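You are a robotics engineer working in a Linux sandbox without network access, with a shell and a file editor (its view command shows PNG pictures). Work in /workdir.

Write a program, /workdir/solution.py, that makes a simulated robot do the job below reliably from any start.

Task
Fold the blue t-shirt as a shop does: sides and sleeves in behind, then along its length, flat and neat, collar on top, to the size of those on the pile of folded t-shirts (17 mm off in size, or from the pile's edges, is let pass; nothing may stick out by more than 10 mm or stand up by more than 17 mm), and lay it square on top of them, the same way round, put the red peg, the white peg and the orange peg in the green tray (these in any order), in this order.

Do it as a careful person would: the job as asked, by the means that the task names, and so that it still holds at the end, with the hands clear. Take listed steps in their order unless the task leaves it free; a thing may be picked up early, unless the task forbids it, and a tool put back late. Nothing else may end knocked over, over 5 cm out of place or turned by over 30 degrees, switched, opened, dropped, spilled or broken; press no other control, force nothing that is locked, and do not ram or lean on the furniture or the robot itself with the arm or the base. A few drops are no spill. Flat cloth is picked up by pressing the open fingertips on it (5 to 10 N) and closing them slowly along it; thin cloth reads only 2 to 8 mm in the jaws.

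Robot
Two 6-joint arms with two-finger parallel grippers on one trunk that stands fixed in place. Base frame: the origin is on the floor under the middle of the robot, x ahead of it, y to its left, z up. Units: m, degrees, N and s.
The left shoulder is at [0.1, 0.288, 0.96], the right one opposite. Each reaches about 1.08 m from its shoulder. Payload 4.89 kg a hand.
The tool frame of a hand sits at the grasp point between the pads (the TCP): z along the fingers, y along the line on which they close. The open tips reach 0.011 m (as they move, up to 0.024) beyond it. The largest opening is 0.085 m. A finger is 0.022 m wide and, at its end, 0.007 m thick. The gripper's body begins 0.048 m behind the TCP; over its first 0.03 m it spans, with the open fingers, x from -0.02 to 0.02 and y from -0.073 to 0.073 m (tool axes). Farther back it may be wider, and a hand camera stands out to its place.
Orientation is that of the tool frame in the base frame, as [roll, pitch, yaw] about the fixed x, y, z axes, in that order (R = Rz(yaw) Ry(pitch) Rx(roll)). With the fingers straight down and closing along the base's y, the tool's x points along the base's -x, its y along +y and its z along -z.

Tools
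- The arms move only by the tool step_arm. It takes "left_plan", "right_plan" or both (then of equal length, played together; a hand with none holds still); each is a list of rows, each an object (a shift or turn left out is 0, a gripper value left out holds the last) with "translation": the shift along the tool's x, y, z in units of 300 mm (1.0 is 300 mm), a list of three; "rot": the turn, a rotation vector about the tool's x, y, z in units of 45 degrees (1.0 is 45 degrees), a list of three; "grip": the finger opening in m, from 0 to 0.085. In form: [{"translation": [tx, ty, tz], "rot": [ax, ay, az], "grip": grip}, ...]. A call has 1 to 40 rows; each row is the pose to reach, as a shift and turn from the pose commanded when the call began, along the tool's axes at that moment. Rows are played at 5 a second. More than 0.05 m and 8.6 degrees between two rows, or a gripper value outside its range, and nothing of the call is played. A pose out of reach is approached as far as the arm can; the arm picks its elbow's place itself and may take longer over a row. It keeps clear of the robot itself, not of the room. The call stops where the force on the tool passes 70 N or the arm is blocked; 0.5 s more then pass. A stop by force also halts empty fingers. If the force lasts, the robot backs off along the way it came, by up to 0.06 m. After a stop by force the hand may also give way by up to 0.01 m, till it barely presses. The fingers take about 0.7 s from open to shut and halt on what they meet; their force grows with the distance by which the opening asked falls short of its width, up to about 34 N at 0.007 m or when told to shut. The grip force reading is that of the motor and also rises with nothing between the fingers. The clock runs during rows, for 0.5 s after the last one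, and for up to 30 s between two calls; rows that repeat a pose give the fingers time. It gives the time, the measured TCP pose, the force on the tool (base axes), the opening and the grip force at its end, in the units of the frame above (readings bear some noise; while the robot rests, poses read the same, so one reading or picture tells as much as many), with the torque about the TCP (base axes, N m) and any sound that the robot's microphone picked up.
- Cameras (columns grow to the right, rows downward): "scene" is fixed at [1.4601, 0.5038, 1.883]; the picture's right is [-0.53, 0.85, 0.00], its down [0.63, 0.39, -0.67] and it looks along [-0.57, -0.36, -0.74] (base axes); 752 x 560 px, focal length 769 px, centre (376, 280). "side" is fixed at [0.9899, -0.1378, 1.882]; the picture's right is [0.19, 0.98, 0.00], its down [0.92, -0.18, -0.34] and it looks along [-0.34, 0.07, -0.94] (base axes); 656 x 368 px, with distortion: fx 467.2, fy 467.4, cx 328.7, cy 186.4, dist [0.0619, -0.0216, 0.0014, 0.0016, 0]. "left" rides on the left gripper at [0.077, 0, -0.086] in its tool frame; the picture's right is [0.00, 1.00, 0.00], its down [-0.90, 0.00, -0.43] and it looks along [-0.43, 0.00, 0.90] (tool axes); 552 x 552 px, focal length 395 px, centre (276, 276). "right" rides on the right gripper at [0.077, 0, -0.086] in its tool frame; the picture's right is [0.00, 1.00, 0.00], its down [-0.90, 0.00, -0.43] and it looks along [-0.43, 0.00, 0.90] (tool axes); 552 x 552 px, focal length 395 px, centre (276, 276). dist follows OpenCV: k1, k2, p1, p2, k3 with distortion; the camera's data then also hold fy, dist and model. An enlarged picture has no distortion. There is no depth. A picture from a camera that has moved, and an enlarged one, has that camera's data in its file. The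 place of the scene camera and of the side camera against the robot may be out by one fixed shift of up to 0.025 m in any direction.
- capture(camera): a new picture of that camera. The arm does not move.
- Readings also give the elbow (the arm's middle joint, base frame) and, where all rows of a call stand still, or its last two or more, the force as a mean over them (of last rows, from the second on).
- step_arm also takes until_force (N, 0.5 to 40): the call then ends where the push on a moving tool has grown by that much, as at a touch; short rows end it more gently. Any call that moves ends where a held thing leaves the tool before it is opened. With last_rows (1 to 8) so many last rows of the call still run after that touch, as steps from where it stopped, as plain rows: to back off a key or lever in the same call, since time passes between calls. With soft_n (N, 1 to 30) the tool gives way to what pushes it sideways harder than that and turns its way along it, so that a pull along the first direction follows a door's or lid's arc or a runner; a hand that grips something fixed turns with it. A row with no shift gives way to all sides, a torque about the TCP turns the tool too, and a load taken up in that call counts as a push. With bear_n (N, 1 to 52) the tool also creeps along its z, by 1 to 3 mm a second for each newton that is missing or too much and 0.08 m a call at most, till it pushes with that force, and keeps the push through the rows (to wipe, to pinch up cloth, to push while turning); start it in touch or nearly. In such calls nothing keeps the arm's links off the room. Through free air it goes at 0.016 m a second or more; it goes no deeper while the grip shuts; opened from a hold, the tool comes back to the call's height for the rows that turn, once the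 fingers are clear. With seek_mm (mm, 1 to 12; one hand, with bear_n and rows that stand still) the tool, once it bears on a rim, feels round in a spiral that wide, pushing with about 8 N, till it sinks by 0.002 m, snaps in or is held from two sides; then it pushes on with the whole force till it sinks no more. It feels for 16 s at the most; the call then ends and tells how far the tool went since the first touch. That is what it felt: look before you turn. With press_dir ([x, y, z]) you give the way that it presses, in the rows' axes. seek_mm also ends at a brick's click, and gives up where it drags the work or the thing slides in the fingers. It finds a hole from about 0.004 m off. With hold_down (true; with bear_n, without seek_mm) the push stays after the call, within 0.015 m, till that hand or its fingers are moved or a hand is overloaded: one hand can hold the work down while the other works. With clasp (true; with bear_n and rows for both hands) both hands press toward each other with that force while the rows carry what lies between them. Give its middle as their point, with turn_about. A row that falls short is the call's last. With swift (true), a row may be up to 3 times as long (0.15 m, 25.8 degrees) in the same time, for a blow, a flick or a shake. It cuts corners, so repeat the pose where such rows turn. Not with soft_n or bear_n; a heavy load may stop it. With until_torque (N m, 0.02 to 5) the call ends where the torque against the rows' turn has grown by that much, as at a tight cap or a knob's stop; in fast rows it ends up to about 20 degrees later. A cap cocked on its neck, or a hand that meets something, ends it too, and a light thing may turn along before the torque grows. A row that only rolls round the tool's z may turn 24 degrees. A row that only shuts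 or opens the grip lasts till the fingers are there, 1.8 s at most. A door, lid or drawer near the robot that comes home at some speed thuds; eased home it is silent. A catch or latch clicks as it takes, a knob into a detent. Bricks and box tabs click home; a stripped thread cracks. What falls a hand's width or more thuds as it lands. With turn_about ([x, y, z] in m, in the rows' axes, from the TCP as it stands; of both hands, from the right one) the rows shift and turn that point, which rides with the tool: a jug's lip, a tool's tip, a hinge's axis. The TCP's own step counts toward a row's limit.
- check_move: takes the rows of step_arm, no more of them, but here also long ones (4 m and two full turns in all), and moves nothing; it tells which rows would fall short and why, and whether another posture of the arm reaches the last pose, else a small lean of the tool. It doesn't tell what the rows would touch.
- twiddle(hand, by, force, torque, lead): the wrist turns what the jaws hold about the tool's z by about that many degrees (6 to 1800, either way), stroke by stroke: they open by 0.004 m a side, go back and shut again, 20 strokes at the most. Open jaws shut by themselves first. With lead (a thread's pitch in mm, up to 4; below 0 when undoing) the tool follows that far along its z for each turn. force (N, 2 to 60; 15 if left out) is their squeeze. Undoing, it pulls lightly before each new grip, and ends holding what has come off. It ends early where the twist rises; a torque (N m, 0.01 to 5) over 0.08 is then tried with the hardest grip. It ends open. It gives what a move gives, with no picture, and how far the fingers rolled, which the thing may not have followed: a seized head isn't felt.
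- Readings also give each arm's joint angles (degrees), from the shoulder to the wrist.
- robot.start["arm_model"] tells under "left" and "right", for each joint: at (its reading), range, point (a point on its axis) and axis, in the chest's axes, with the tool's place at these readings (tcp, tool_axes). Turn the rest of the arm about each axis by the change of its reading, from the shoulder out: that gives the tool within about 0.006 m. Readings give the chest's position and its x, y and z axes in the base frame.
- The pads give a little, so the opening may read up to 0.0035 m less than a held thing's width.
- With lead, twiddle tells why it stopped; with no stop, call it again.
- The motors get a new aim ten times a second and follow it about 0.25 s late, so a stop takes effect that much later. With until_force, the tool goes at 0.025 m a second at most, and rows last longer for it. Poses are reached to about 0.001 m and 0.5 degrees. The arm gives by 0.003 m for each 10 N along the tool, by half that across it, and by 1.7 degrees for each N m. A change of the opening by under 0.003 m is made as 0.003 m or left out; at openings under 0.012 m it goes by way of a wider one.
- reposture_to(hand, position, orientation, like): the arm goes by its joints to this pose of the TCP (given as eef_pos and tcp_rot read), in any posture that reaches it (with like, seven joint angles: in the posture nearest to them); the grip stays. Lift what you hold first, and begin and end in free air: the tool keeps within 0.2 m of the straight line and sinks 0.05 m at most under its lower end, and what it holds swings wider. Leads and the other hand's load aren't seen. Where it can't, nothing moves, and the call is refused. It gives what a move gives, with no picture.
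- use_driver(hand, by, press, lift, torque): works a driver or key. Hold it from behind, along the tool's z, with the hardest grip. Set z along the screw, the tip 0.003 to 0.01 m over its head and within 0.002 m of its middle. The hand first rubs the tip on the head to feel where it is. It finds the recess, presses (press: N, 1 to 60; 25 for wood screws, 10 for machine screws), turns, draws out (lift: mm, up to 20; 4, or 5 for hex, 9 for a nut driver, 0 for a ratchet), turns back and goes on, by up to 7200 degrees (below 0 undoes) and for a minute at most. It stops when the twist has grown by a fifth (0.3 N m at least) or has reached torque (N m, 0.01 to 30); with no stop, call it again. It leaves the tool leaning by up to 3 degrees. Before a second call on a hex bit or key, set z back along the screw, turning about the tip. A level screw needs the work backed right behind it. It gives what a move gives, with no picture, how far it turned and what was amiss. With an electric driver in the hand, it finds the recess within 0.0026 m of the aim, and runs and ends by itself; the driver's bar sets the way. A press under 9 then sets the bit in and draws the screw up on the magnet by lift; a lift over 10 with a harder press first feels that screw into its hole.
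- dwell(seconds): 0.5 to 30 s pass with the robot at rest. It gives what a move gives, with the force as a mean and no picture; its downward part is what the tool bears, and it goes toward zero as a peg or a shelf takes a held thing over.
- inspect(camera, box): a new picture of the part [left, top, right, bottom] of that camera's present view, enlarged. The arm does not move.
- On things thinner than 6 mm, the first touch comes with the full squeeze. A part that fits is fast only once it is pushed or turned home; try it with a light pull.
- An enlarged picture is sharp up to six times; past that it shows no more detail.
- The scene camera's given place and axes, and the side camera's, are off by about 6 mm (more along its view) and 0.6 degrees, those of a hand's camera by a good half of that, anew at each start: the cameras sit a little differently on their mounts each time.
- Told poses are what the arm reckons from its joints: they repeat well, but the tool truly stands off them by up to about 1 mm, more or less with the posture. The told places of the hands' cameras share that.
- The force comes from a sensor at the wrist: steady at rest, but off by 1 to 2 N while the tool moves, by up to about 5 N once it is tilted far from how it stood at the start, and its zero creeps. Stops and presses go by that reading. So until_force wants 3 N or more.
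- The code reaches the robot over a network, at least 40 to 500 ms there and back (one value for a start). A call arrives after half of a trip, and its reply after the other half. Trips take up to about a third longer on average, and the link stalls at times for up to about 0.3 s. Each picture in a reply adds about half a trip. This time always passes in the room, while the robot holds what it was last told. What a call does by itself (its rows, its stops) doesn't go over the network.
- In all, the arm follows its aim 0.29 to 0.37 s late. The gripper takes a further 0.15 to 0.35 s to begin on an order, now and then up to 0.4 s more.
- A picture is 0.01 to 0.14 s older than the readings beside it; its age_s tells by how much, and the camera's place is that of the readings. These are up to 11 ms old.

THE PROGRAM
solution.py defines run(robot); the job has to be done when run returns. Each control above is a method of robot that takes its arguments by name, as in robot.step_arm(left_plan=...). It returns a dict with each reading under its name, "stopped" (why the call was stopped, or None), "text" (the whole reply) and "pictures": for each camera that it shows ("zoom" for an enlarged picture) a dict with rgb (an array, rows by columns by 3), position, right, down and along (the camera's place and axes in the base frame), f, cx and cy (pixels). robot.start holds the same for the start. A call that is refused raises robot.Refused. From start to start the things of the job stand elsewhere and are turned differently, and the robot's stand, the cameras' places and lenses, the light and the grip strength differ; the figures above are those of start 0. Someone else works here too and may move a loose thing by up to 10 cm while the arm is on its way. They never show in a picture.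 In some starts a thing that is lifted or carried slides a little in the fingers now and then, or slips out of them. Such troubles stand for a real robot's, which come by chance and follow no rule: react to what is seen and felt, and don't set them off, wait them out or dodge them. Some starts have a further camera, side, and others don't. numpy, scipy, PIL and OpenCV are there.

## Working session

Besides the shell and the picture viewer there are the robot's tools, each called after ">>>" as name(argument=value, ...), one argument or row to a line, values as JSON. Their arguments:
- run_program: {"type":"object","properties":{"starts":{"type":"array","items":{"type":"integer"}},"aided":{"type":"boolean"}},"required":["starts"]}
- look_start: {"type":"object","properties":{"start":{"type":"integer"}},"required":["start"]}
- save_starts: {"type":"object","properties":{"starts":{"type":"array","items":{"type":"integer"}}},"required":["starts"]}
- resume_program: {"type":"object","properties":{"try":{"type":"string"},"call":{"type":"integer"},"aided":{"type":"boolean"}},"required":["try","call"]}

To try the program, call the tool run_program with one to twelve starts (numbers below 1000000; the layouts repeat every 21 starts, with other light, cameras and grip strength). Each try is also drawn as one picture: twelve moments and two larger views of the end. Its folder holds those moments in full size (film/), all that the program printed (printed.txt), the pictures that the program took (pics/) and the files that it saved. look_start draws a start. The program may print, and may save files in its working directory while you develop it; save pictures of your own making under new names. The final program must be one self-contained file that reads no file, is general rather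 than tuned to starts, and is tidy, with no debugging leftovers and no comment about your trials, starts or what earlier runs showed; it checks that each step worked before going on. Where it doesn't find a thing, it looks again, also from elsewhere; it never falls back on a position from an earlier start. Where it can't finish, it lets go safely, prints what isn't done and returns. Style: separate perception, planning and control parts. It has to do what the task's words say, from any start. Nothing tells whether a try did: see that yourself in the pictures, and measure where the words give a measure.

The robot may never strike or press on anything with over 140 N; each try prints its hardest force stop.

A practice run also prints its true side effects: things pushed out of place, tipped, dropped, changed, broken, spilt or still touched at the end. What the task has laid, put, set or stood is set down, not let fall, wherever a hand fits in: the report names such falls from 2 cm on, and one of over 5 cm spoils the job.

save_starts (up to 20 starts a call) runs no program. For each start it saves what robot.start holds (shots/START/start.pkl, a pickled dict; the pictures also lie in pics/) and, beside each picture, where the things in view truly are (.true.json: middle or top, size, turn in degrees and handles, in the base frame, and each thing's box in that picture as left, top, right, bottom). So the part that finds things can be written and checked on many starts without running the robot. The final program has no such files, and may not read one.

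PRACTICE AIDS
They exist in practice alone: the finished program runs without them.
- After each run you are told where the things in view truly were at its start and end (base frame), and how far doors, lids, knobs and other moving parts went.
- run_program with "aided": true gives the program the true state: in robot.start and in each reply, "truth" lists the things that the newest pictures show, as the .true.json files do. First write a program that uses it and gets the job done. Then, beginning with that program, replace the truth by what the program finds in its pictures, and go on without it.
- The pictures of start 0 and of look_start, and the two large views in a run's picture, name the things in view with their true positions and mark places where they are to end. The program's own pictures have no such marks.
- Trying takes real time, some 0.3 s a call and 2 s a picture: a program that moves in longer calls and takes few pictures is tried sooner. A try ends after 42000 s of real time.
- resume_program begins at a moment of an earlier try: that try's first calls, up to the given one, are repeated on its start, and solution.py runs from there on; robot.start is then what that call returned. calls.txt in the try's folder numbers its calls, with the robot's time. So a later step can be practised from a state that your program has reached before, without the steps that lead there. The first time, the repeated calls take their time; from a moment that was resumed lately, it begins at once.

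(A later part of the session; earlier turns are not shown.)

```bash
cd /workdir && cat src/c_plan.py src/d_arm.py
```

```text
# ---------------------------------------------------------------------------
# Planning
# ---------------------------------------------------------------------------

OPEN = 0.085
PUSH_STEP, PUSH_TURN, PUSH_LEAD = 0.02, 7.5, 0.018
SPLAY = 24


def nearer_hand(xy):
    return "left" if xy[1] > 0 else "right"


def rest_pose(hand):
    return pose([0.48, 0.55 * SIDE[hand]], 1.05, 20 * SIDE[hand])


def level_pose(hand, xy, z, yaw, opening, least=0, spare=0):
    """Both fingertips on one level, leaning along the yaw as little as the reach allows; None if out of reach.

    The lean is less where it brings the camera down, unless there is room to spare under it.
    """
    sign = np.sign(least) or np.sign(unit(yaw) @ unit(outward(hand, xy)))
    for tilt in range(abs(least), (27 if sign > 0 else 37) + spare, 2):
        q = tips_at(xy, z, yaw, sign * tilt * unit(yaw), opening)
        if reachable(hand, q, 0.004) and reachable(hand, shifted(q, z=0.03), 0.001):
            return q
    return None


def pinch_pose(hand, xy, z, closing, yaw_near, opening, least=0, spare=0):
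    """The pose that closes along a heading, or as nearly so as the reach allows."""
    for off in sorted(range(-90, 90, 5), key=abs):
        q = level_pose(hand, xy, z, yaw_near + wrap(closing + off - 90 - yaw_near, 180), opening, least, spare)
        if q is not None:
            if off: log('   pinch off', hand, off, xy, least)  #dev
            return q
    raise Trouble("a part of the t-shirt lies out of reach")


def hang_pose(hand, point, lean=None):
    """A hand that points away from its shoulder, the flatter the higher it is."""
    away = outward(hand, point)
    return pose(point, point[2], away, (lean or np.interp(point[2], [0.9, 1.35], [30, 70])) * unit(away))


def side_look_pose(hand, target, turn):
    """A view of a hanging tip from a little above."""
    away = outward(hand, target) - SIDE[hand] * turn
    q = pose((0, 0), 0, away, 56 * unit(away))
    q[:3] = target - np.r_[0.3 * unit(away), -0.075] - axes(q) @ CAMERA_PLACE
    return q


def catch_pose(hand, tip, inward, misses):
    """Nearly level fingers round a hanging tip, pointing along the cloth if it spreads to one side.

    After each miss they come from another side and a little higher.
    """
    away = outward(hand, tip)
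    turn = np.clip(SIDE[hand] * wrap(away - heading(inward)) if norm(inward) > 0.012 else 0, -15, 50)
    away -= SIDE[hand] * ((turn + 15 + 33 * misses) % 80 - 15)
    q = pose(tip[:2] + inward * min(1, 0.008 / (norm(inward) + 1e-6)), tip[2] + 0.018 + 0.007 * misses, away,
             70 * unit(away))
    q[:3] += 0.016 * axes(q)[:, 2]
    return q


def pair(x, y, z, half, lean, edgewise):
    """Both hands side by side, holding a sheet that hangs across the robot; edgewise, their pads lie in it."""
    poses = {}
    for hand in HANDS:
        across = y + SIDE[hand] * half
        farthest = SHOULDER[hand][0] + np.sqrt(1.06 ** 2 - (across - SHOULDER[hand][1]) ** 2)
        point = np.array([min(x, farthest), across, z])
        poses[hand] = pose(point, z, 90 * SIDE[hand], (lean, 0)) if edgewise else hang_pose(hand, point, lean)
    return poses


def arc(start, end, z, yaw, lean):
    """Poses that turn a flap over from the start pose to a point, ending at that height, yaw and lean."""
    way = end - start[:2]
    return [pose(start[:2] + way * (1 - unit(180 * share)[0]) / 2,
                 start[2] + (z - start[2]) * share + 0.45 * norm(way) * unit(180 * share)[1],
                 start[3] + (yaw - start[3]) * share, start[4:] + (lean - start[4:]) * share ** 1.5)
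            for share in (0.11, 0.28, 0.5, 0.72, 0.86, 1)]


def in_line(ways, far):
    """The ways of two hands, one behind the other, with the near one leaning clear of the far one's camera."""
    outer = [within_reach(far, q) for q in ways[far]]
    inner = [np.r_[q[:4], max(q[4], other[4] + SPLAY), q[5]] for q, other in zip(ways[OTHER[far]], outer)]
    return {far: outer, OTHER[far]: inner}


def swing(top, bottom, holder, goal, angle):
    """Ways that tilt the line between an upper and a lower hand by an angle while its middle goes to the goal."""
    half, ways = norm(top - bottom) / 2 - 0.02, {hand: [] for hand in HANDS}
    for share in (0.25, 0.5, 0.75, 1):
        middle = (top + bottom) / 2 * (1 - share) + share * np.array(goal)
        up, sideways = half * unit(share * angle)
        ways[holder].append(hang_pose(holder, middle + [0, SIDE[holder] * sideways, up]))
        ways[OTHER[holder]].append(hang_pose(OTHER[holder], middle - [0, SIDE[holder] * sideways, up]))
    return ways


def through(*stations):
    return {hand: [station[hand] for station in stations] for hand in stations[0]}


def by_side(points):
    return dict(zip(HANDS, sorted(points, key=lambda point: -point[1])))


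def grasp_poses(hand, boxes, z, opening):
    """Poses that hold a rod across its middle at each box, all with the same lean; None if out of reach."""
    yaws = [outward(hand, box.origin) + wrap(box.angle - outward(hand, box.origin), 180) for box in boxes]
    for lean in (0, 12, 24):
        poses = [tips_at(box.origin, z, yaw, lean * unit(yaw), opening) for box, yaw in zip(boxes, yaws)]
        if all(reachable(hand, q, 0.004) and reachable(hand, shifted(q, z=0.07), 0.004) for q in poses):
            return poses
    return None


def blended(boxes, spacing=0.04):
    """Boxes at short steps along a route of boxes."""
    route = [boxes[0]]
    for goal in boxes[1:]:
        start = route[-1]
        way, turn = goal.origin - start.origin, wrap(goal.angle - start.angle)
        count = int(max(norm(way) / spacing, abs(turn) / 10)) + 1
        route += [start.moved(start.origin + way * k / count, start.angle + turn * k / count)
                  for k in range(1, count + 1)]
    return route


def drag_poses(hand, boxes, z):
    """Poses of open fingertips that ride on the middle of a box along its route; None if out of reach."""
    route = blended(boxes)
    start = outward(hand, route[0].origin) - (route[-1].angle + route[0].angle) / 2
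    for offset in (0, 20, -20, 40, -40, 60, -60):
        poses = [level_pose(hand, box.origin, z, start + offset + box.angle, OPEN) for box in route]
        if all(q is not None for q in poses):
            return poses
    return None


def rim_poses(hand, boxes, z):
    """Poses that hold a box by its left wall along its route, all with the same lean; None if out of reach."""
    for lean in range(10, 50, 3):
        poses = [tips_at(box.place([box.size[0] / 2 - 0.005, -0.095]), z, box.angle, lean * unit(box.angle))
                 for box in blended(boxes)]
        if all(reachable(hand, q, 0.004) and reachable(hand, shifted(q, z=0.05)) for q in poses):
            return poses
    return None


def clearance(box, obstacles):
    """The least gap between a box and the obstacles, up to 0.05 m."""
    near = [other for other in obstacles if norm(other.origin - box.origin) < (norm(other.size) + norm(box.size)) / 2 + 0.05]
    return min([0.05] + [min(other.gap(box.corners()).min(), box.gap(other.corners()).min()) for other in near])


def push_pose(box, way, obstacles, z, lead=0.0):
    """Open fingertips that lean on the trailing face of a box; None if they do not fit in or the hand does not reach.

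    A way of pushing is a hand, the direction from the box's own heading, and 180 if the hand faces backwards.
    """
    hand, direction, flip = way
    ahead = box.angle + direction
    place = box.origin - (box.size[int(direction % 180 == 0)] / 2 + 0.011 + lead) * unit(ahead)
    if clearance(Box(place, ahead, (0.1, 0.022)), obstacles) > 0.006:
        away = outward(hand, place)
        yaw, aside = away + wrap(ahead + flip - away), np.sign(wrap(away - ahead)) * unit(ahead + 90)
        for tilt, lean in itertools.product((0, 5, 10, 15), (10, 18, 26) if abs(wrap(away - ahead)) < 85 else (8,)):
            q = tips_at(place, z, yaw, lean * unit(ahead) + tilt * aside, OPEN)
            if reachable(hand, q, 0.003):
                return q
    return None


def plan_push(start, home, slack, obstacles, top, z):
    """The first of the fewest pushes that bring a box home: its way and its route; None if there are none.

    This is a best-first search in short straight and bent steps. A long push ends early, for another look.
    """
    margin, order = min(0.018, clearance(start, obstacles), clearance(home, obstacles)) - 0.002, itertools.count()
    queue, seen = [(0.0, next(order), 0.0, [(None, start)], False)], set()
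    while queue and len(seen) < 8000:
        _, _, cost, steps, finished = heapq.heappop(queue)
        way, box = steps[-1]
        if finished:
            route = [box for _, box in itertools.takewhile(lambda step: step[0] == steps[1][0], steps[1:])]
            return steps[1][0], route[:-8] if len(route) > 16 else route
        cell = (way, *np.round(box.origin / 0.012), round(box.angle / PUSH_TURN))
        if cell in seen:
            continue
        seen.add(cell)
        if way:
            q = push_pose(box, way, obstacles, z)
            if q is None or clearance(box, obstacles) < margin or top.gap(box.origin) > -0.09:
                continue
            cost += 0.003 * abs(q[4:] @ unit(q[3] + 90)) + max(box.origin[0] - home.origin[0], 0)
            off, askew = box.origin - home.origin, abs(wrap(box.angle - home.angle))
            if norm(off) < slack and askew < 600 * slack:
                heapq.heappush(queue, (cost + 8 * norm(off) + 0.008 * askew, next(order), cost, steps, True))
        for direction in (0, 90, 180, 270):
            hand = nearer_hand(box.origin)
            other = (hand, direction, 180 * int(abs(wrap(box.angle + direction - outward(hand, box.origin))) > 120))
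            if way and way[1] == direction:
                other = way
            elif push_pose(box, other, obstacles, z, PUSH_LEAD) is None:
                continue
            for turn in (0, PUSH_TURN, -PUSH_TURN):
                after = box.moved(box.origin + PUSH_STEP * unit(box.angle + direction + turn / 2), box.angle + turn)
                spent = cost + PUSH_STEP * (1.15 if turn else 1) + 0.15 * (other != way)
                left = max(norm(after.origin - home.origin), PUSH_STEP * abs(wrap(after.angle - home.angle)) / PUSH_TURN)
                heapq.heappush(queue, (spent + 1.6 * left, next(order), spent, steps + [(other, after)], False))
    return None


def parking_spot(peg, lane, zone, obstacles, tray, top):
    """A place for a peg at the table's near edge, outside the zone and rather not beyond the tray."""
    spots = [Box([lane, y], 0, PEG_SIZE) for y in np.arange(top.low()[1] + 0.04, top.high()[1] - 0.035, 0.005)]

    def cost(spot):
        y = spot.origin[1]
        crowding = max(0.03 - clearance(spot, obstacles), 0) + 0.2 * max(min(y - zone[0], zone[1] - y) + 0.04, 0)
        return 500 * crowding + (y < tray.origin[1]) + abs(y - peg.origin[1]) + 0.3 * abs(y - tray.origin[1])

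    return min(spots, key=cost)


# ---------------------------------------------------------------------------
# Control
# ---------------------------------------------------------------------------

CREEP, SLOW, STEADY, QUICK = (0.005, 2), (0.02, 5), (0.045, 8), (0.09, 20)
ARM_GIVE = 0.0003


class Arms:
    """Both arms with their cameras, moved through waypoints; a pace is the most metres and degrees in a row."""

    def __init__(self, robot):
        self.robot, self.reply = robot, robot.start
        self.q = {hand: self.measured(hand, outward(hand, robot.start[hand + "_eef_pos"])) for hand in HANDS}
        self.gains = dict.fromkeys(HANDS, 1.0)
        self.asked = dict.fromkeys(HANDS, OPEN)

    def measured(self, hand, yaw_near):
        matrix = Rotation.from_euler("xyz", self.reply[hand + "_tcp_rot"], degrees=True).as_matrix()
        return pose_from_axes(self.reply[hand + "_eef_pos"] + PAD_END * matrix[:, 2], matrix, yaw_near)

    def opening(self, hand):
        return self.reply[hand + "_gripper_width"]

    def holds(self, hand):
        """Whether the hand was told to close and has something between its fingers."""
        return self.asked[hand] < 0.02 and self.opening(hand) > self.asked[hand] + 0.0011

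    def force(self, hand):
        return np.array(self.reply[hand + "_wrist_force"])

    def picture(self, hand):
        return self.robot.capture(camera=hand)["pictures"][hand]

    def look(self, hand):
        return View(self.picture(hand), self.gains[hand])

    def play(self, tracks, grip=None, **options):
        """Plays one pose a row for each hand; tells whether the rows ran to their end."""
        self.asked.update(grip or {})
        for first in range(0, len(next(iter(tracks.values()))), 40):
            rows = {hand: track[first:first + 40] for hand, track in tracks.items()}
            plans = {hand + "_plan": self.plan(hand, rows[hand], (grip or {}).get(hand)) for hand in rows}
            try:
                self.reply = self.robot.step_arm(**plans, **options)
            except self.robot.Refused as refusal:
                raise Trouble(f"a move was refused: {refusal}") from refusal
            reached = {hand: self.measured(hand, (rows[hand][-1][3] + self.q[hand][3]) / 2) for hand in rows}
            complete = not self.reply["stopped"] and all(
                norm(q[:3] - rows[hand][-1][:3]) < 0.02 and angle_between(axes(q), axes(rows[hand][-1])) < 6
                for hand, q in reached.items())
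            for hand, q in reached.items():
                drifted = norm(q[:3] - rows[hand][-1][:3]) > 0.004 and norm(self.force(hand)) < 7
                self.q[hand] = q if drifted or not complete or "bear_n" in options else np.array(rows[hand][-1])
            if not complete:
                if not self.reply["stopped"]: log('   SHORT', self.reply["text"][:400])  #dev
                return False
        return True

    def plan(self, hand, track, opening):
        start, matrix = tcp(self.q[hand]), axes(self.q[hand])
        return [{"translation": (matrix.T @ (tcp(q) - start) / 0.3).tolist(),
                 "rot": (Rotation.from_matrix(matrix.T @ axes(q)).as_rotvec(degrees=True) / 45).tolist(),
                 **({} if opening is None else {"grip": float(opening)})} for q in track]

    def move(self, ways, pace=QUICK, grip=None, gentle=False, rest=0, **options):
        """Moves each named hand through its waypoints, all in step; tells whether they got there."""
        tracks, cost = {}, 1e-4
        for hand, way in ways.items():
            corners = np.vstack([self.q[hand], way])
            where = np.linspace(0, len(corners) - 1, 10 * len(corners) - 9)
            dense = np.stack([np.interp(where, np.arange(len(corners)), column) for column in corners.T], 1)
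            track = np.array([dense[0]] + [within_reach(hand, q) for q in dense[1:]])
            matrices = [axes(q) for q in track]
            turns = [angle_between(*pair) for pair in zip(matrices[:-1], matrices[1:])]
            steps = np.linalg.norm(np.diff([tcp(q) for q in track], axis=0), axis=1)
            tracks[hand], cost = track, np.maximum(cost, np.maximum(steps / pace[0], np.array(turns) / pace[1]))
        progress = np.r_[0, np.cumsum(cost)]
        count = int(np.ceil(progress[-1] * (1.7 if gentle else 1)))
        share = np.arange(1, count + 1) / count
        if gentle:
            share -= 0.7 * np.sin(2 * np.pi * share) / (2 * np.pi)
        share = np.r_[share, np.ones(rest)] * progress[-1]
        if pace[0] > STEADY[0]:
            options["swift"] = True
        return self.play({hand: np.stack([np.interp(share, progress, column) for column in track.T], 1)
                          for hand, track in tracks.items()}, grip, **options)

    def travel(self, goals, clear, grip=None):
        """Goes to the goals by way of the height `clear` or above; hands close together part sideways."""
        def raised(poses):
            close = len(poses) == 2 and norm(poses["left"][:3] - poses["right"][:3]) < 0.22
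            return {hand: shifted(q, [0, 0.12 * SIDE[hand] * close], max(clear - q[2], 0)) for hand, q in poses.items()}

        if not self.move(through(raised({hand: self.q[hand] for hand in goals}), raised(goals), goals), QUICK, grip):
            raise Trouble(f"an arm was stopped on its way: {self.reply['stopped']}")

    def grip(self, openings):
        for _ in range(2):
            if self.play({hand: [self.q[hand]] for hand in openings}, openings):
                break

    def lower(self, goals, force=10):
        """Goes slowly to the goals; tells whether nothing was in the way."""
        return self.move(goals, SLOW, until_force=force)

    def lift(self, hands, height, grip=None):
        """Raises the hands and takes their poses anew, since pressing leaves them off their aim."""
        self.move({hand: shifted(self.q[hand], z=height) for hand in hands}, STEADY, grip, rest=1)
        self.q.update({hand: self.measured(hand, self.q[hand][3]) for hand in hands})

    def feel_height(self, hand, depth):
        """Lowers the hand till it touches; gives the height of its pose at the first touch."""
        free = self.force(hand)[2]
        if self.move({hand: shifted(self.q[hand], z=-depth)}, (0.003, 2), until_force=4):
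            raise Trouble("no surface was felt")
        return self.measured(hand, 0)[2] + 0.3 * ARM_GIVE * (self.force(hand)[2] - free)
```

```bash
cd /workdir && cat src/e_table.py src/g_run.py; cat build.sh dev/z_dev.py dev/lay.py dev/res.py dev/x8.py
```

```text
# ---------------------------------------------------------------------------
# The job: the table and its rigid things
# ---------------------------------------------------------------------------

PEG_PLACES = {"red": 0.025, "white": -0.025, "orange": 0.0}
USUAL_TABLE_HEIGHT = 0.74


class Table:
    """What stands on the table, and the moves that shift it."""

    def __init__(self, arms):
        self.arms, self.z = arms, USUAL_TABLE_HEIGHT
        self.pile = self.pile_home = self.basket_home = None
        self.topped = False
        pictures = self.scan(0.72)
        arms.gains = {hand: white_balance(pictures[hand]) for hand in HANDS}
        views = self.balanced(pictures)
        plan = self.overview(views)
        self.top = find_table(plan)
        self.edge = self.top.low()[0]
        allowed = self.top.gap(plan.xy) < 0
        self.basket = self.locate("basket", find_patch(plan, is_blue(plan.rgb) & allowed), find_basket, BASKET_HEIGHT)
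        self.pile = self.locate("pile", find_patch(plan, colour_mask(plan, "red") & allowed), find_pile, PILE_HEIGHT)
        self.tray = self.search(views, find_tray, TRAY_HEIGHT) or self.locate("tray", None, find_tray, TRAY_HEIGHT)
        pegs = {colour: self.search(views, self.peg_finder(colour), PEG_HEIGHT) for colour in PEG_PLACES}
        self.pegs = {colour: peg for colour, peg in pegs.items() if peg}
        self.feel_top()

    def things(self, but=None):
        return [box for box in (self.tray, self.pile, self.basket, *self.pegs.values()) if box is not but]

    def send(self, goals, grip=None):
        """Sends the named hands to their goals over the table; an idle hand makes room."""
        idle = {hand: rest_pose(hand) for hand in HANDS if not self.arms.holds(hand)}
        if idle or goals:
            self.arms.travel(idle | goals, self.z + 0.16, grip)

    # Looking

    def scan(self, x):
        pictures = {hand: [] for hand in HANDS}
        hands = [hand for hand in HANDS if not self.arms.holds(hand)]
        for y in (0.4, 0.0, -0.4) if len(hands) == 2 else (0.0,):
            self.arms.travel({hand: pose([x, y + 0.4 * SIDE[hand]], 1.2, 0, (-10, 0)) for hand in hands}, 1.0,
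                             dict.fromkeys(hands, OPEN))
            for hand in hands:
                self.arms.robot.tag = 'scan'  #dev
                pictures[hand].append(self.arms.picture(hand))
        return pictures

    def balanced(self, pictures):
        return [View(picture, self.arms.gains[hand]) for hand in HANDS for picture in pictures[hand]]

    def overview(self, views):
        return Plan(views, (0.93, 0), self.z, np.array([0.5, 1.3]), 0.003)

    def search(self, views, finder, height):
        """The best find in any of the views."""
        z = self.z + height - 0.004
        plans = [Plan([view], view.on_plane(view.centre, z), z, 0.45) for view in views]
        return min((finder(plan, self.top.gap(plan.xy) < 0) for plan in plans), key=lambda found: found[1])[0]

    def view(self, hand, xy, z, distance, yaw=0):
        self.send({hand: look_pose(hand, [*xy, z], distance, yaw)}, {hand: OPEN})
        return self.arms.look(hand)

    def locate(self, name, xy, finder, height, distance=0.42, hand=None):
        """Finds a thing where it is expected, from farther off and from other sides, or anywhere on the table."""
        z = self.z + height - 0.004
        for row in (None, 0.66, 0.84):
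            if row:
                box = self.search(self.balanced(self.scan(row)), finder, height)
                xy = box and box.origin
            for farther, yaw, half in () if xy is None else ((0, 0, 0.26), (0.12, 50, 0.36), (0.12, -50, 0.36)):
                self.arms.robot.tag = 'the_' + name.replace(' ', '_')  #dev
                view = self.view(hand if hand and not row else self.free_hand(xy), xy, z, distance + farther, yaw)
                plan = Plan([view], xy, z, half, 0.0015)
                box = finder(plan, self.top.gap(plan.xy) < 0)[0]
                if box:
                    log('   found', name, box.origin, round(box.angle, 1))  #dev
                    return box
        raise Trouble(f"the {name} was not found")

    def free_hand(self, xy):
        hand = nearer_hand(xy)
        return OTHER[hand] if self.arms.holds(hand) else hand

    def peg_finder(self, colour):
        return lambda plan, allowed: find_peg(plan, allowed & (self.pile.gap(plan.xy) > 0), colour)

    def see_peg(self, colour, hand=None):
        xy = self.pegs[colour].origin if colour in self.pegs else None
        self.pegs[colour] = self.locate(f"{colour} peg", xy, self.peg_finder(colour), PEG_HEIGHT, 0.28, hand)
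        return self.pegs[colour]

    def see_tray(self):
        self.tray = self.locate("tray", self.tray.origin, find_tray, TRAY_HEIGHT, 0.28)
        return self.tray

    def see_pile(self):
        def finder(plan, allowed):
            if self.topped:
                return find_stack(plan, allowed, self.pile.angle)
            return find_pile(plan, allowed, angles_near(self.pile.angle, 60))

        self.pile = self.locate("pile", self.pile.origin, finder, PILE_HEIGHT + 0.014 * self.topped, 0.36)
        return self.pile

    def see_basket(self):
        self.basket = self.locate("basket", self.basket.origin, find_basket, BASKET_HEIGHT, hand="left")
        return self.basket

    def free_spot(self):
        """A place that both hands reach and that is clear of everything."""
        spots = np.array([[self.edge + x, y] for x in (0.08, 0.14) for y in np.arange(-0.24, 0.25, 0.03)])
        room = np.min([box.gap(spots) for box in self.things()] + [0.04 - self.top.gap(spots)], axis=0)
        return spots[np.argmax(np.minimum(room, 0.11) - 0.05 * np.abs(spots[:, 1]))]

    def feel_top(self):
        start = tips_at(self.free_spot(), self.z + 0.04, 0, opening=0.04)
        hand = nearer_hand(start)
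        self.send({hand: start}, {hand: 0.04})
        self.z += 0.04 + self.arms.feel_height(hand, 0.08) - start[2]
        log('table z', self.z, hand)  #dev

    # Pegs

    def park_pegs(self, zone, side):
        """Takes the pegs out of a stretch of the table, beginning on that side."""
        for colour in sorted(self.pegs, key=lambda colour: -side * self.pegs[colour].origin[1]):
            peg = self.pegs[colour]
            if peg.high()[1] > zone[0] - 0.02 and peg.low()[1] < zone[1] + 0.02:
                spot = parking_spot(peg, self.edge + 0.07, zone, self.things(but=peg), self.tray, self.top)
                self.move_peg(colour, lambda: spot, lambda peg: norm(peg.origin - spot.origin) < 0.025)

    def put_in_tray(self, colour):
        def place():
            tray = self.see_tray()
            return Box(tray.place([PEG_PLACES[colour] * np.sign(tray.across[0]), 0]), tray.angle, PEG_SIZE)

        self.move_peg(colour, place, lambda peg: self.tray.gap(peg.place([[0, 0.04], [0, -0.04]])).max() < -0.004, 0.004)

    def move_peg(self, colour, place, arrived, floor=0.0):
        """Takes a peg to a place, by way of a spot that both hands reach if need be."""
        if colour not in self.pegs:
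            self.see_peg(colour)
        for attempt in range(10):
            goal, peg = place(), self.pegs[colour]
            hand = next((hand for hand in ("right", "left") if grasp_poses(hand, [peg, goal], self.z, 0.04)),
                        nearer_hand(peg.origin))
            peg = self.see_peg(colour, hand)
            if arrived(peg):
                return
            if self.cleared_of_basket(hand, colour):
                continue
            direct = grasp_poses(hand, [peg, goal], self.z + 0.003, 0.04)
            poses = direct or grasp_poses(hand, [peg, peg.moved(self.free_spot(), 0)], self.z + 0.003, 0.04)
            if poses:
                passes_tray = min(poses[0][1], poses[1][1]) < self.tray.high()[1] + 0.02
                end = self.carry_peg(hand, poses[0], shifted(poses[1], z=floor if direct else 0),
                                     0.046 if passes_tray else 0.024)
                self.pegs[colour] = peg.moved(end[:2], end[3])
        raise Trouble(f"the {colour} peg could not be moved")

    def cleared_of_basket(self, hand, colour):
        """Slides a peg away from the basket if the hand would not fit between them; tells whether it had to."""
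        peg = self.pegs[colour]
        gaps = self.basket.gap(peg.place([[0.07, 0.02], [0.07, -0.02], [-0.07, 0.02], [-0.07, -0.02]]))
        if gaps.min() > 0:
            return False
        self.pegs[colour] = goal = peg.moved(peg.place([(gaps.min() - 0.01) * (1 if np.argmin(gaps) < 2 else -1), 0]))
        yaw = outward(hand, peg.origin) + wrap(peg.angle + 90 - outward(hand, peg.origin), 180)
        self.slide(hand, [tips_at(box.origin, self.z + PEG_HEIGHT, yaw, opening=0.04) for box in (peg, goal)], 0.04, 4)
        return True

    def carry_peg(self, hand, start, goal, height):
        """Carries a peg low over the table and sets it down; gives the pose at which it left the hand."""
        arms = self.arms
        self.send({hand: shifted(start, z=0.035)}, {hand: 0.04})
        if arms.lower({hand: start}):
            arms.grip({hand: 0.012})
        if arms.holds(hand):
            arms.move({hand: [at_height(q, start[2] + height) for q in (start, goal)]}, STEADY)
        if arms.holds(hand):
            arms.lower({hand: at_height(arms.q[hand], goal[2] - 0.002)}, 4)
        end = arms.q[hand]
        arms.grip({hand: max(arms.asked[hand], 0.025)})
        arms.lift([hand], 0.05)
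        return end

    # Pile and basket

    def slide(self, hand, poses, opening, force):
        """Presses the open fingertips on a flat thing and takes it along through the poses."""
        self.send({hand: shifted(poses[0], z=0.04)}, {hand: opening})
        if not self.arms.lower({hand: shifted(poses[0], z=-0.02)}, 3):
            sunk = self.arms.q[hand][2] - poses[0][2] - force * ARM_GIVE
            self.arms.move({hand: [shifted(q, z=sunk) for q in [poses[0]] + poses]}, (0.015, 5), bear_n=force)
        self.arms.lift([hand], 0.05)

    def drag(self, boxes, height, force):
        first = nearer_hand((boxes[0].origin + boxes[-1].origin) / 2)
        for hand in (first, OTHER[first]):
            poses = drag_poses(hand, boxes, self.z + height)
            if poses:
                return self.slide(hand, poses, OPEN, force)
        raise Trouble("a thing lies out of reach")

    def move_pile(self, goal):
        """Drags the bare pile to its goal, round the tray."""
        lane = self.tray.high()[0] + 0.165
        for _ in range(4):
            pile = self.see_pile()
            self.pile_home = self.pile_home or pile
            if norm(pile.origin - goal.origin) < 0.015 and abs(wrap(pile.angle - goal.angle)) < 6:
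                return
            route = [pile, goal]
            if min(clearance(box, [self.tray]) for box in blended(route)) < 0.01 or abs(wrap(pile.angle - goal.angle)) > 40:
                route[1:1] = [pile.moved([max(pile.origin[0], lane), pile.origin[1]]), goal.moved([lane, goal.origin[1]])]
            self.drag(route, PILE_HEIGHT, 15)
            self.pile = goal
        raise Trouble("the pile could not be moved")

    def return_pile(self):
        """Pushes the pile back by its sides, so that what lies on it is not touched."""
        arms, home, z = self.arms, self.pile_home, self.z + 0.002
        for slack in np.linspace(0.028, 0.042, 10) if home else ():
            pile = self.see_pile()
            if norm(pile.origin - home.origin) < slack and abs(wrap(pile.angle - home.angle)) < 650 * slack:
                self.pile_home = None
                return
            obstacles = self.things(but=pile)
            way, route = plan_push(pile, home, slack - 0.004, obstacles, self.top, z) or (None, None)
            log('   push', way, route and (route[-1].origin, route[-1].angle))  #dev
            if way:
                hand, before = way[0], push_pose(pile, way, obstacles, z, PUSH_LEAD)
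                self.send({hand: at_height(before, self.z + 0.1)}, {hand: OPEN})
                if arms.lower({hand: before}):
                    arms.move({hand: [push_pose(box, way, obstacles, z) for box in route]}, SLOW, gentle=True)
                    arms.move({hand: shifted(arms.q[hand], -0.012 * unit(route[-1].angle + way[1]))}, SLOW)
                    self.pile = route[-1]
                arms.lift([hand], 0.08)
        if self.pile_home:
            raise Trouble("the pile could not be pushed back")

    def move_basket(self, goal):
        """Slides the empty basket by its left wall."""
        arms, hand = self.arms, "left"
        for _ in range(4):
            basket = self.see_basket()
            self.basket_home = self.basket_home or basket
            if norm(basket.origin - goal.origin) < 0.02 and abs(basket.angle - goal.angle) < 12:
                return
            poses = rim_poses(hand, [basket, goal], self.z + BASKET_HEIGHT - 0.025)
            if not poses:
                break
            self.send({hand: shifted(poses[0], z=0.05)}, {hand: 0.05})
            if arms.lower({hand: poses[0]}):
                arms.grip({hand: 0})
                arms.move({hand: poses}, SLOW)
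                arms.grip({hand: 0.04})
                self.basket = goal
            arms.lift([hand], 0.06)
        raise Trouble("the basket could not be moved")

    def return_basket(self):
        if self.basket_home:
            self.move_basket(self.basket_home)


def run(robot):
    arms = Arms(robot)
    arms = spied(robot)  #dev
    try:
        table = Table(arms)
    except Trouble as trouble:
        print(f"Nothing is done: {trouble}.")
        return
    shirt = Folding(table)
    steps = [("folding the t-shirt onto the pile", shirt.fold), ("putting the pile back", table.return_pile),
             ("putting the basket back", table.return_basket)]
    steps += [(f"putting the {colour} peg in the tray", lambda colour=colour: table.put_in_tray(colour))
              for colour in PEG_PLACES]
    for name, step in steps:
        for action in (step, shirt.put_down):
            try:
                action()
            except Trouble as trouble:
                print(f"Not done: {name}; {trouble}.")
                log('NOT DONE', name, trouble)  #dev
#!/bin/bash
# build.sh [dev/xN.py ...]
cd /workdir; cat src/*.py dev/z_dev.py "$@" > solution.py; python -m py_compile solution.py


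import time, json
np.set_printoptions(precision=3,suppress=True,linewidth=200)
_log=None
def log(*a):
    global _log
    if _log is None: _log=open('log.txt','w')
    print(*a,file=_log,flush=True)
class Spy:
    """logs calls and saves pictures (development only)"""
    def __init__(s,r):
        s.r=r; s.start=r.start; s.n=0; s.t0=time.time(); s.clock=r.start['clock']; s.Refused=r.Refused; s.tag='v'
        s.truth={t['name']:t for t in r.start.get('truth',[])}
    def step_arm(s,**kw):
        t=time.time(); r=s.r.step_arm(**kw); s.n+=1
        txt=''
        for h in HANDS:
            if h+'_plan' in kw:
                n=len(kw[h+'_plan']); M=Rotation.from_euler("xyz",r[h+"_tcp_rot"],degrees=True).as_matrix(); q=pose_from_axes(r[h+'_eef_pos']+PAD_END*M[:,2],M,0)
                if norm(q[:3]-rest_pose(h)[:3])>0.01: txt+=f" | {h[0]} {q[:3]} {np.round(q[3:]).astype(int)} F{np.round(r[h+'_wrist_force'],1)} w{r[h+'_gripper_width']}"
        log(f"#{s.n} t{r['clock']:.0f}+{r['clock']-s.clock:.1f} {n}r R{time.time()-s.t0:.0f}{txt} {(r['stopped'] or '')[:110]} {r.get('sound') or ''}")
        s.clock=r['clock']; return r
    def capture(s,camera):
        r=s.r.capture(camera=camera); s.n+=1
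        s.truth.update({t['name']:t for t in r.get('truth',[])})
        t={t['name']:t for t in r.get('truth',[])}.get('blue t-shirt'); p=r['pictures'][camera]
        log(f'#{s.n} PIC',camera,s.tag,*(('own',t['own_corners'],'neck',t['neck'],'top',t['top_z']) if t and s.tag[:3] not in ('the','sca') else ()))
        name=f'v{s.n:03d}_{s.tag}'
        cv2.imwrite(name+'.png',p['rgb'][...,::-1])
        json.dump({k:np.asarray(v).tolist() for k,v in p.items() if k!='rgb'}|{'truth':t,'all':r.get('truth'),'gains':np.asarray(s.arms.gains.get(camera,1.0)).tolist()},open(name+'.json','w'))
        return r
    def __getattr__(s,k): return getattr(s.r,k)
def snap(a,tag,cam='scene'):
    a.robot.tag=tag; a.robot.capture(cam)
def spied(robot):
    s=Spy(robot); s.arms=Arms(s); return s.arms
def true(a,*names):
    log('   TRUE',*[(n,a.robot.truth[n]['centre'],a.robot.truth[n]['yaw']) for n in names if n in a.robot.truth])
PEGS={0: [0.733, 0.391], 1: [0.669, 0.201], 2: [0.734, 0.434], 3: [0.719, 0.449], 4: [0.693, 0.719], 5: [0.692, 0.247], 6: [0.654, 0.245], 7: [0.707, 0.324], 8: [0.651, 0.222], 9: [0.675, 0.413], 10: [0.681, 0.488], 11: [0.715, 0.6], 12: [0.742, 0.236], 13: [0.694, 0.081], 14: [0.676, 0.232], 15: [0.697, 0.258], 16: [0.667, 0.075], 17: [0.654, 0.402], 18: [0.645, 0.436], 19: [0.671, 0.146]}
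def layout(a):
    c=np.array(a.robot.truth['red peg']['centre'][:2]); return min(PEGS,key=lambda i:np.linalg.norm(c-PEGS[i]))


class DevTable(Table):
    def __init__(s, arms, pile=None):
        s.arms, s.z, s.edge, s.topped = arms, 0.7402, 0.58, False
        arms.gains = {'right': np.array([1.054, 1, 0.890]), 'left': np.array([1.058, 1, 0.830])}
        s.top = Box([0.93, -0.3025], 90, [0.7, 1.325])
        s.tray = Box([0.68, -0.69], -90, TRAY_SIZE)
        s.pile_home = Box([0.919, -0.686], 151, PILE_SIZE); s.pile = pile or s.pile_home
        s.basket = Box([1.121, 0.239], 0, BASKET_SIZE); s.basket_home = Box([0.907, 0.124], -4, BASKET_SIZE)
        s.pegs = {c: Box([0.652, y], 0, PEG_SIZE) for c, y in (('red', -0.492), ('white', -0.442), ('orange', -0.391))}

SC = {'position': None}
def zoom(a, tag, xy, half=0.2, cam='scene', z=0.77):
    s = a.robot
    if cam not in SC:
        SC[cam] = s.r.capture(camera=cam)['pictures'][cam]; s.n += 1
    p = SC[cam]; loc = np.array([p['right'], p['down'], p['along']]) @ (np.r_[xy[:2], z] - p['position'])
    c = np.array([p['cx'], p['cy']]) + p['f'] * loc[:2] / loc[2]; r = p['f'] * half / loc[2]
    H, W = p['rgb'].shape[:2]
    box = [int(max(c[0] - r, 0)), int(max(c[1] - 0.8 * r, 0)), int(min(c[0] + r, W - 1)), int(min(c[1] + 0.8 * r, H - 1))]
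    rep = s.r.inspect(camera=cam, box=box); s.n += 1
    t = {t['name']: t for t in rep.get('truth', [])}.get('blue t-shirt')
    log(f'#{s.n} ZOOM', tag, t and {k: t[k] for k in t if k != 'name'}); log('   PILE', [(x['centre'], x['yaw']) for x in rep.get('truth', []) if x['name'].startswith('folded')])
    im = rep['pictures']['zoom']['rgb']
    cv2.imwrite(f'z{s.n:03d}_{tag}.png', (255 * (im[..., ::-1] / 255.) ** 0.7).astype(np.uint8))

def oblique(sh, tag, xy, z, hand, turn=0, dist=0.3, lean=50):
    a = sh.arms; away = outward(hand, xy) + turn
    q = pose((0, 0), 0, away, lean * unit(away))
    pitch = np.radians(90 - lean - 25.5 + 14)
    q[:3] = np.r_[xy[:2], z] - np.r_[dist * np.cos(pitch) * unit(away), -dist * np.sin(pitch)] - axes(q) @ CAMERA_PLACE
    q[2] = max(q[2], sh.z + 0.1)
    sh.table.send({hand: q}, {hand: OPEN}); a.robot.tag = tag; a.look(hand)

def begin(robot, pile=None):
    a = spied(robot); t = DevTable(a, pile); sh = Folding(t)
    return a, t, sh

def stereo(sh, tag, xy, z, hand='right'):
    a = sh.arms
    q = look_pose(hand, [*xy, z], 0.3, 0)
    for dy in (-0.05, 0.05):
        sh.table.send({hand: shifted(q, [0, dy])}, {hand: OPEN}); a.robot.tag = tag; a.look(hand)

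def pat(sh, hand, p, closing, z, force=8, opening=0.04):
    a, t = sh.arms, sh.table
    q = pinch_pose(hand, p, z, closing, outward(hand, p), opening)
    t.send({hand: shifted(q, z=0.05)}, {hand: opening})
    a.lower({hand: shifted(q, z=-0.01)}, force); a.lift([hand], 0.05)

_run = run
_stack = Folding.check_stack
def check_stack(s):
    s.table.send({}); zoom(s.arms, 'on', s.table.pile.origin, z=0.8); true(s.arms, 'folded red t-shirt', 'folded white t-shirt')
    try: _stack(s)
    finally: oblique(s, 'obl', s.table.pile.origin, 0.8, 'right')
Folding.check_stack = check_stack
_spied = spied
def spied(robot):
    global CUFF_HOLD, COLLAR_PACE, SLACK
    a = _spied(robot)
    try: n = layout(a)
    except KeyError: n = int(abs(robot.start['left_eef_pos'][0]) * 1e4)
    k = [0, 1, 3, 4, 5, 9, 11, 12, 13, 14, 17, 19].index(n) if n in [0, 1, 3, 4, 5, 9, 11, 12, 13, 14, 17, 19] else n
    CUFF_HOLD = np.array([[-0.018, 0], [-0.03, 0.022], [-0.042, 0.04]][k % 3]); COLLAR_PACE = [(STEADY,), (QUICK,)][k // 3 % 2]
    SLACK = 0.02
    log('VARIANT', n, CUFF_HOLD, COLLAR_PACE)
    return a
```

```bash
cd /workdir && ls runs | tail -15; ls runs/028_start55 | head -80 | tr '\n' ' '; cat dev/lg.sh; cat dev/t_state.py; python dev/t_state.py 6 runs/028_start55/*state.png
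```

```text
025_start29
026_start29
027_start29
028_start42
028_start43
028_start45
028_start46
028_start47
028_start51
028_start53
028_start54
028_start55
028_start56
028_start59
028_start61
calls.txt film film.png log.txt pics printed.txt solution.py v002_scan.json v002_scan.png v003_scan.json v003_scan.png v005_scan.json v005_scan.png v006_scan.json v006_scan.png v008_scan.json v008_scan.png v009_scan.json v009_scan.png v011_the_basket.json v011_the_basket.png v013_the_pile.json v013_the_pile.png v017_the_orange_peg.json v017_the_orange_peg.png v026_the_orange_peg.json v026_the_orange_peg.png v028_the_white_peg.json v028_the_white_peg.png v037_the_white_peg.json v037_the_white_peg.png v039_the_red_peg.json v039_the_red_peg.png v045_the_red_peg.json v045_the_red_peg.png v054_the_red_peg.json v054_the_red_peg.png v056_state.json v056_state.png v058_basket.json v058_basket.png v066_hang.json v066_hang.png v068_hang.json v068_hang.png v078_the_basket.json v078_the_basket.png v086_the_basket.json v086_the_basket.png v090_hang.json v090_hang.png v092_hang.json v092_hang.png v095_hang.json v095_hang.png v097_hang.json v097_hang.png v103_dhang.json v103_dhang.png v109_state.json v109_state.png v118_sidehang.json v118_sidehang.png v124_state.json v124_state.png v133_hang.json v133_hang.png v135_hang.json v135_hang.png v141_dhang.json v141_dhang.png v147_state.json v147_state.png v155_sidehang.json v155_sidehang.png v161_state.json v161_state.png v170_hang.json v170_hang.png v172_hang.json #!/bin/bash
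# lg.sh run_start from-pattern [width]
sed -n "/$2/,\$p" /workdir/runs/$1/log.txt | sed -E 's/own \[\[.*\]\] neck//; s/the force on the tool changed by as much as was asked.*/TOUCH/; s/; the commanded pose.*//; s/ R[0-9]+//; s/  +/ /g; s/\[ /[/g; s/ \]/]/g' | cut -c1-${3:-200}
"""t_state.py cols files: states with the decision"""
exec(open('/workdir/dev/tl.py').read())
LOG=[]
def log(*a): LOG.append(a)
def cloth_of(f):
    p=load(f); v=View(p,np.array(p.get('gains',1.0))); t=p.get('truth'); c=v.on_plane(v.centre,0.745)
    if t and norm(np.array(t['centre'][:2])-c)<0.25: c=np.array(t['centre'][:2])
    plan=Plan([v],c,0.744,0.3,0.002); return Cloth(plan,True),t
def one(f):
    cl,t=cloth_of(f); plan=cl.plan; lines=[]; lab=f.split('/')[-2].replace('start','')[1:]+' '+f.split('/')[-1][1:4]; LOG.clear()
    h=cl.far_side(); nf=sum('fit' in l[0] for l in LOG); sd=[l[1:] for l in LOG if 'side' in l[0]]
    if h:
        lab+=f' {"SSTTBB"[nf-1]}{cl.share:.2f}'; lines=[(cl.frame.place([SPREAD,TOP,BOTTOM][(nf-1)//2][:,:2]),(255,255,255))]
        lines+=[([p+k*cl.frame.across for k in np.arange(-.02,.02,.002)],(0,0,255)) for p in h]
    im=show(plan,lines,lab)
    cv2.putText(im,' '.join(str(l[4]) for l in LOG if 'fit' in l[0]),(3,im.shape[0]-5),0,0.4,(255,255,255),1)
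    for k,s in enumerate(sd): cv2.putText(im,' '.join(map(str,s)),(3,28+13*k),0,0.4,(0,0,0),1)
    if t:
        for k,q in enumerate(t['own_corners']+[t['neck']]):
            r,cc=im.shape[0]-(np.array(q[:2])-plan.corner)/plan.step; cv2.putText(im,'0123n'[k],(int(cc)-4,int(r)+4),0,0.45,(0,255,255),1)
    return im
if __name__=='__main__':
    from multiprocessing import Pool
    tile('/workdir/tmp/a.png',Pool(2).map(one,sys.argv[2:]),int(sys.argv[1]))multiprocessing.pool.RemoteTraceback: 
"""
Traceback (most recent call last):
  File "/workdir/dev/t_state.py", line 13, in one
    lab+=f' {"SSTTBB"[nf-1]}{cl.share:.2f}'; lines=[(cl.frame.place([SPREAD,TOP,BOTTOM][(nf-1)//2][:,:2]),(255,255,255))]
                             ^^^^^^^^
AttributeError: 'Cloth' object has no attribute 'share'
"""

The above exception was the direct cause of the following exception:

Traceback (most recent call last):
  File "/workdir/dev/t_state.py", line 24, in <module>
    tile('/workdir/tmp/a.png',Pool(2).map(one,sys.argv[2:]),int(sys.argv[1]))
                              ~~~~~~~~~~~^^^^^^^^^^^^^^^^^^
AttributeError: 'Cloth' object has no attribute 'share'
```

View /workdir/tmp/a.png

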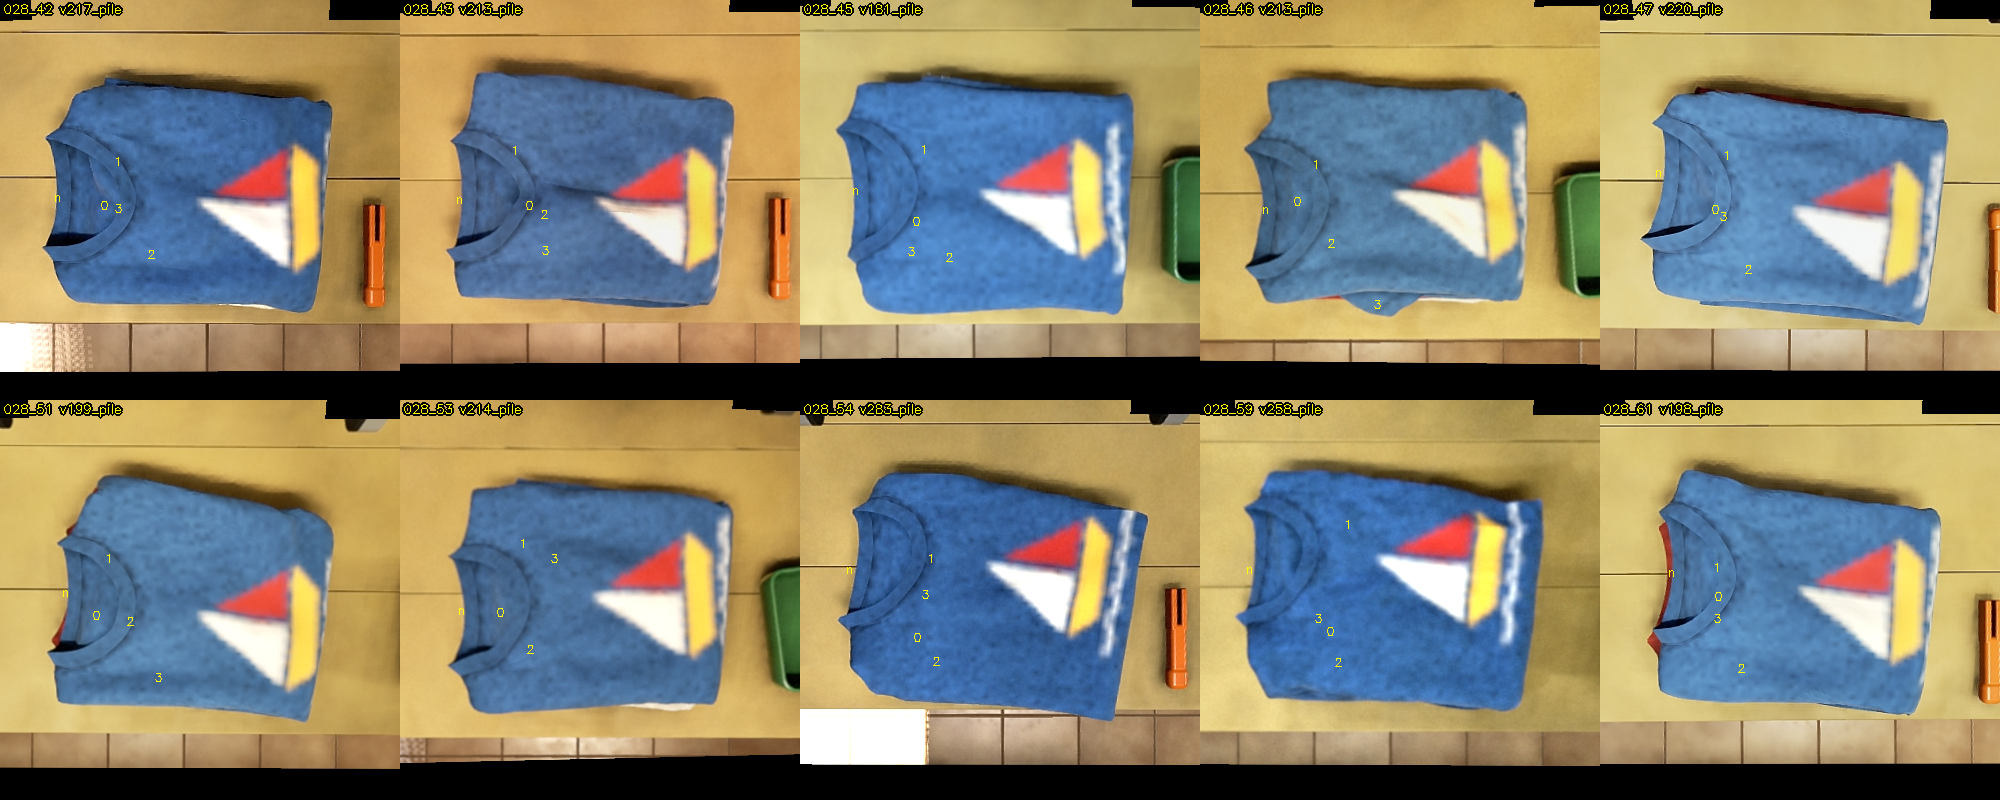

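```bash
cd /workdir && sed -i "s/{cl.share:.2f}//" dev/t_state.py && python dev/t_state.py 7 runs/028_start55/*state.png runs/028_start56/*state.png; grep -nE "TROUBLE|NOT DONE|PIC .* (state|one|strip|front)|span|lowest|near" runs/028_start55/log.txt | cut -c1-110
```

```text
67:#56 PIC left state own [[0.947, 0.001, 0.747], [0.882, 0.011, 0.747], [0.814, 0.011, 0.747], [0.969, 0.057,
80:   lowest (array([ 0.706, -0.039,  0.859]), array([0.012, 0.001]))
107:   lowest (array([0.773, 0.038, 0.952]), array([-0.01 , -0.017]))
113:   lowest (array([0.676, 0.034, 0.881]), array([ 0.002, -0.003]))
119:   span 0.45373224354012254
126:#109 PIC right state own [[0.645, -0.253, 0.742], [0.857, -0.088, 0.753], [0.721, 0.216, 0.744], [0.879, -
139:   span 0.37467006351700893
146:#124 PIC right state own [[0.622, -0.291, 0.75], [0.685, -0.029, 0.763], [0.795, 0.016, 0.741], [0.713, 0.
164:   lowest (array([ 0.689, -0.068,  0.916]), array([0.018, 0.003]))
170:   span 0.431979591526001
177:#147 PIC right state own [[0.634, -0.258, 0.742], [0.826, -0.056, 0.75], [0.698, 0.214, 0.75], [0.848, -0.
189:   span 0.3877013508904355
196:#161 PIC right state own [[0.63, -0.311, 0.742], [0.682, -0.044, 0.766], [0.846, -0.02, 0.742], [0.707, 0.
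214:   lowest (array([ 0.774, -0.078,  0.949]), array([-0.009,  0.01 ]))
220:   span 0.42662188951002944
227:#184 PIC right state own [[0.636, -0.243, 0.752], [0.829, -0.02, 0.746], [0.655, 0.163, 0.78], [0.811, -0.
238:   span 0.3441991711697973
245:#197 PIC right state own [[0.609, -0.285, 0.761], [0.674, 0.003, 0.772], [0.827, 0.068, 0.743], [0.716, 0.
263:   lowest (array([ 0.669, -0.071,  0.898]), array([0.009, 0.011]))
269:   span 0.45303520681641873
276:#220 PIC right state own [[0.643, -0.266, 0.742], [0.83, -0.039, 0.742], [0.668, 0.17, 0.746], [0.803, -0.
295:   lowest (array([ 0.752, -0.002,  0.932]), array([0.001, 0.003]))
301:   span 0.4431017602715183
308:#243 PIC right state own [[0.624, -0.307, 0.742], [0.885, -0.163, 0.748], [0.809, 0.173, 0.743], [0.84, -0
322:   span 0.37428433429656666
329:#257 PIC right state own [[0.893, -0.294, 0.742], [0.617, -0.308, 0.756], [0.725, 0.022, 0.752], [0.964, 0
339:   span 0.3811931411021634
346:#271 PIC right state own [[0.611, -0.309, 0.749], [0.899, -0.295, 0.742], [0.981, 0.028, 0.745], [0.713, 0
356:   span 0.3965181533358959
363:#285 PIC right one own [[0.847, -0.315, 0.742], [0.682, -0.306, 0.752], [0.761, 0.022, 0.755], [0.92, 0.01
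365:   near [-0.087 -0.086 -0.088 -0.09  -0.092] corner [0.154 0.437]
376:#295 PIC right strip own [[0.744, -0.311, 0.756], [0.693, -0.313, 0.755], [0.771, 0.015, 0.747], [0.744, 0
387:#305 PIC right front own [[0.707, -0.363, 0.752], [0.668, -0.338, 0.746], [0.761, -0.357, 0.76], [0.741, -
389:#307 PIC right front own [[0.707, -0.363, 0.752], [0.668, -0.338, 0.746], [0.761, -0.357, 0.76], [0.741, -
391:TROUBLE the t-shirt is not folded to size
394:#310 PIC right state own [[0.707, -0.363, 0.752], [0.668, -0.338, 0.746], [0.761, -0.357, 0.76], [0.741, -
412:   lowest (array([0.706, 0.002, 1.045]), array([ 0.002, -0.009]))
418:   lowest (array([ 0.675, -0.013,  0.873]), array([ 0.008, -0.007]))
429:   lowest (array([ 0.676, -0.012,  0.873]), array([ 0.008, -0.008]))
435:   span 0.2848302075379374
442:#348 PIC right state own [[0.73, -0.123, 0.748], [0.854, -0.083, 0.742], [0.628, 0.103, 0.743], [0.738, -0
460:   lowest (array([ 0.767, -0.053,  0.885]), array([-0.002, -0.003]))
471:   lowest (array([ 0.757, -0.047,  0.883]), array([-0.002, -0.004]))
482:   lowest (array([ 0.769, -0.048,  0.883]), array([-0.006, -0.006]))
488:   span 0.46400593563437403
495:#391 PIC right state own [[0.871, -0.161, 0.742], [0.66, -0.289, 0.754], [0.818, -0.035, 0.75], [0.815, 0.
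504:   span 0.37814438092988406
510:NOT DONE folding the t-shirt onto the pile the t-shirt could not be folded
```

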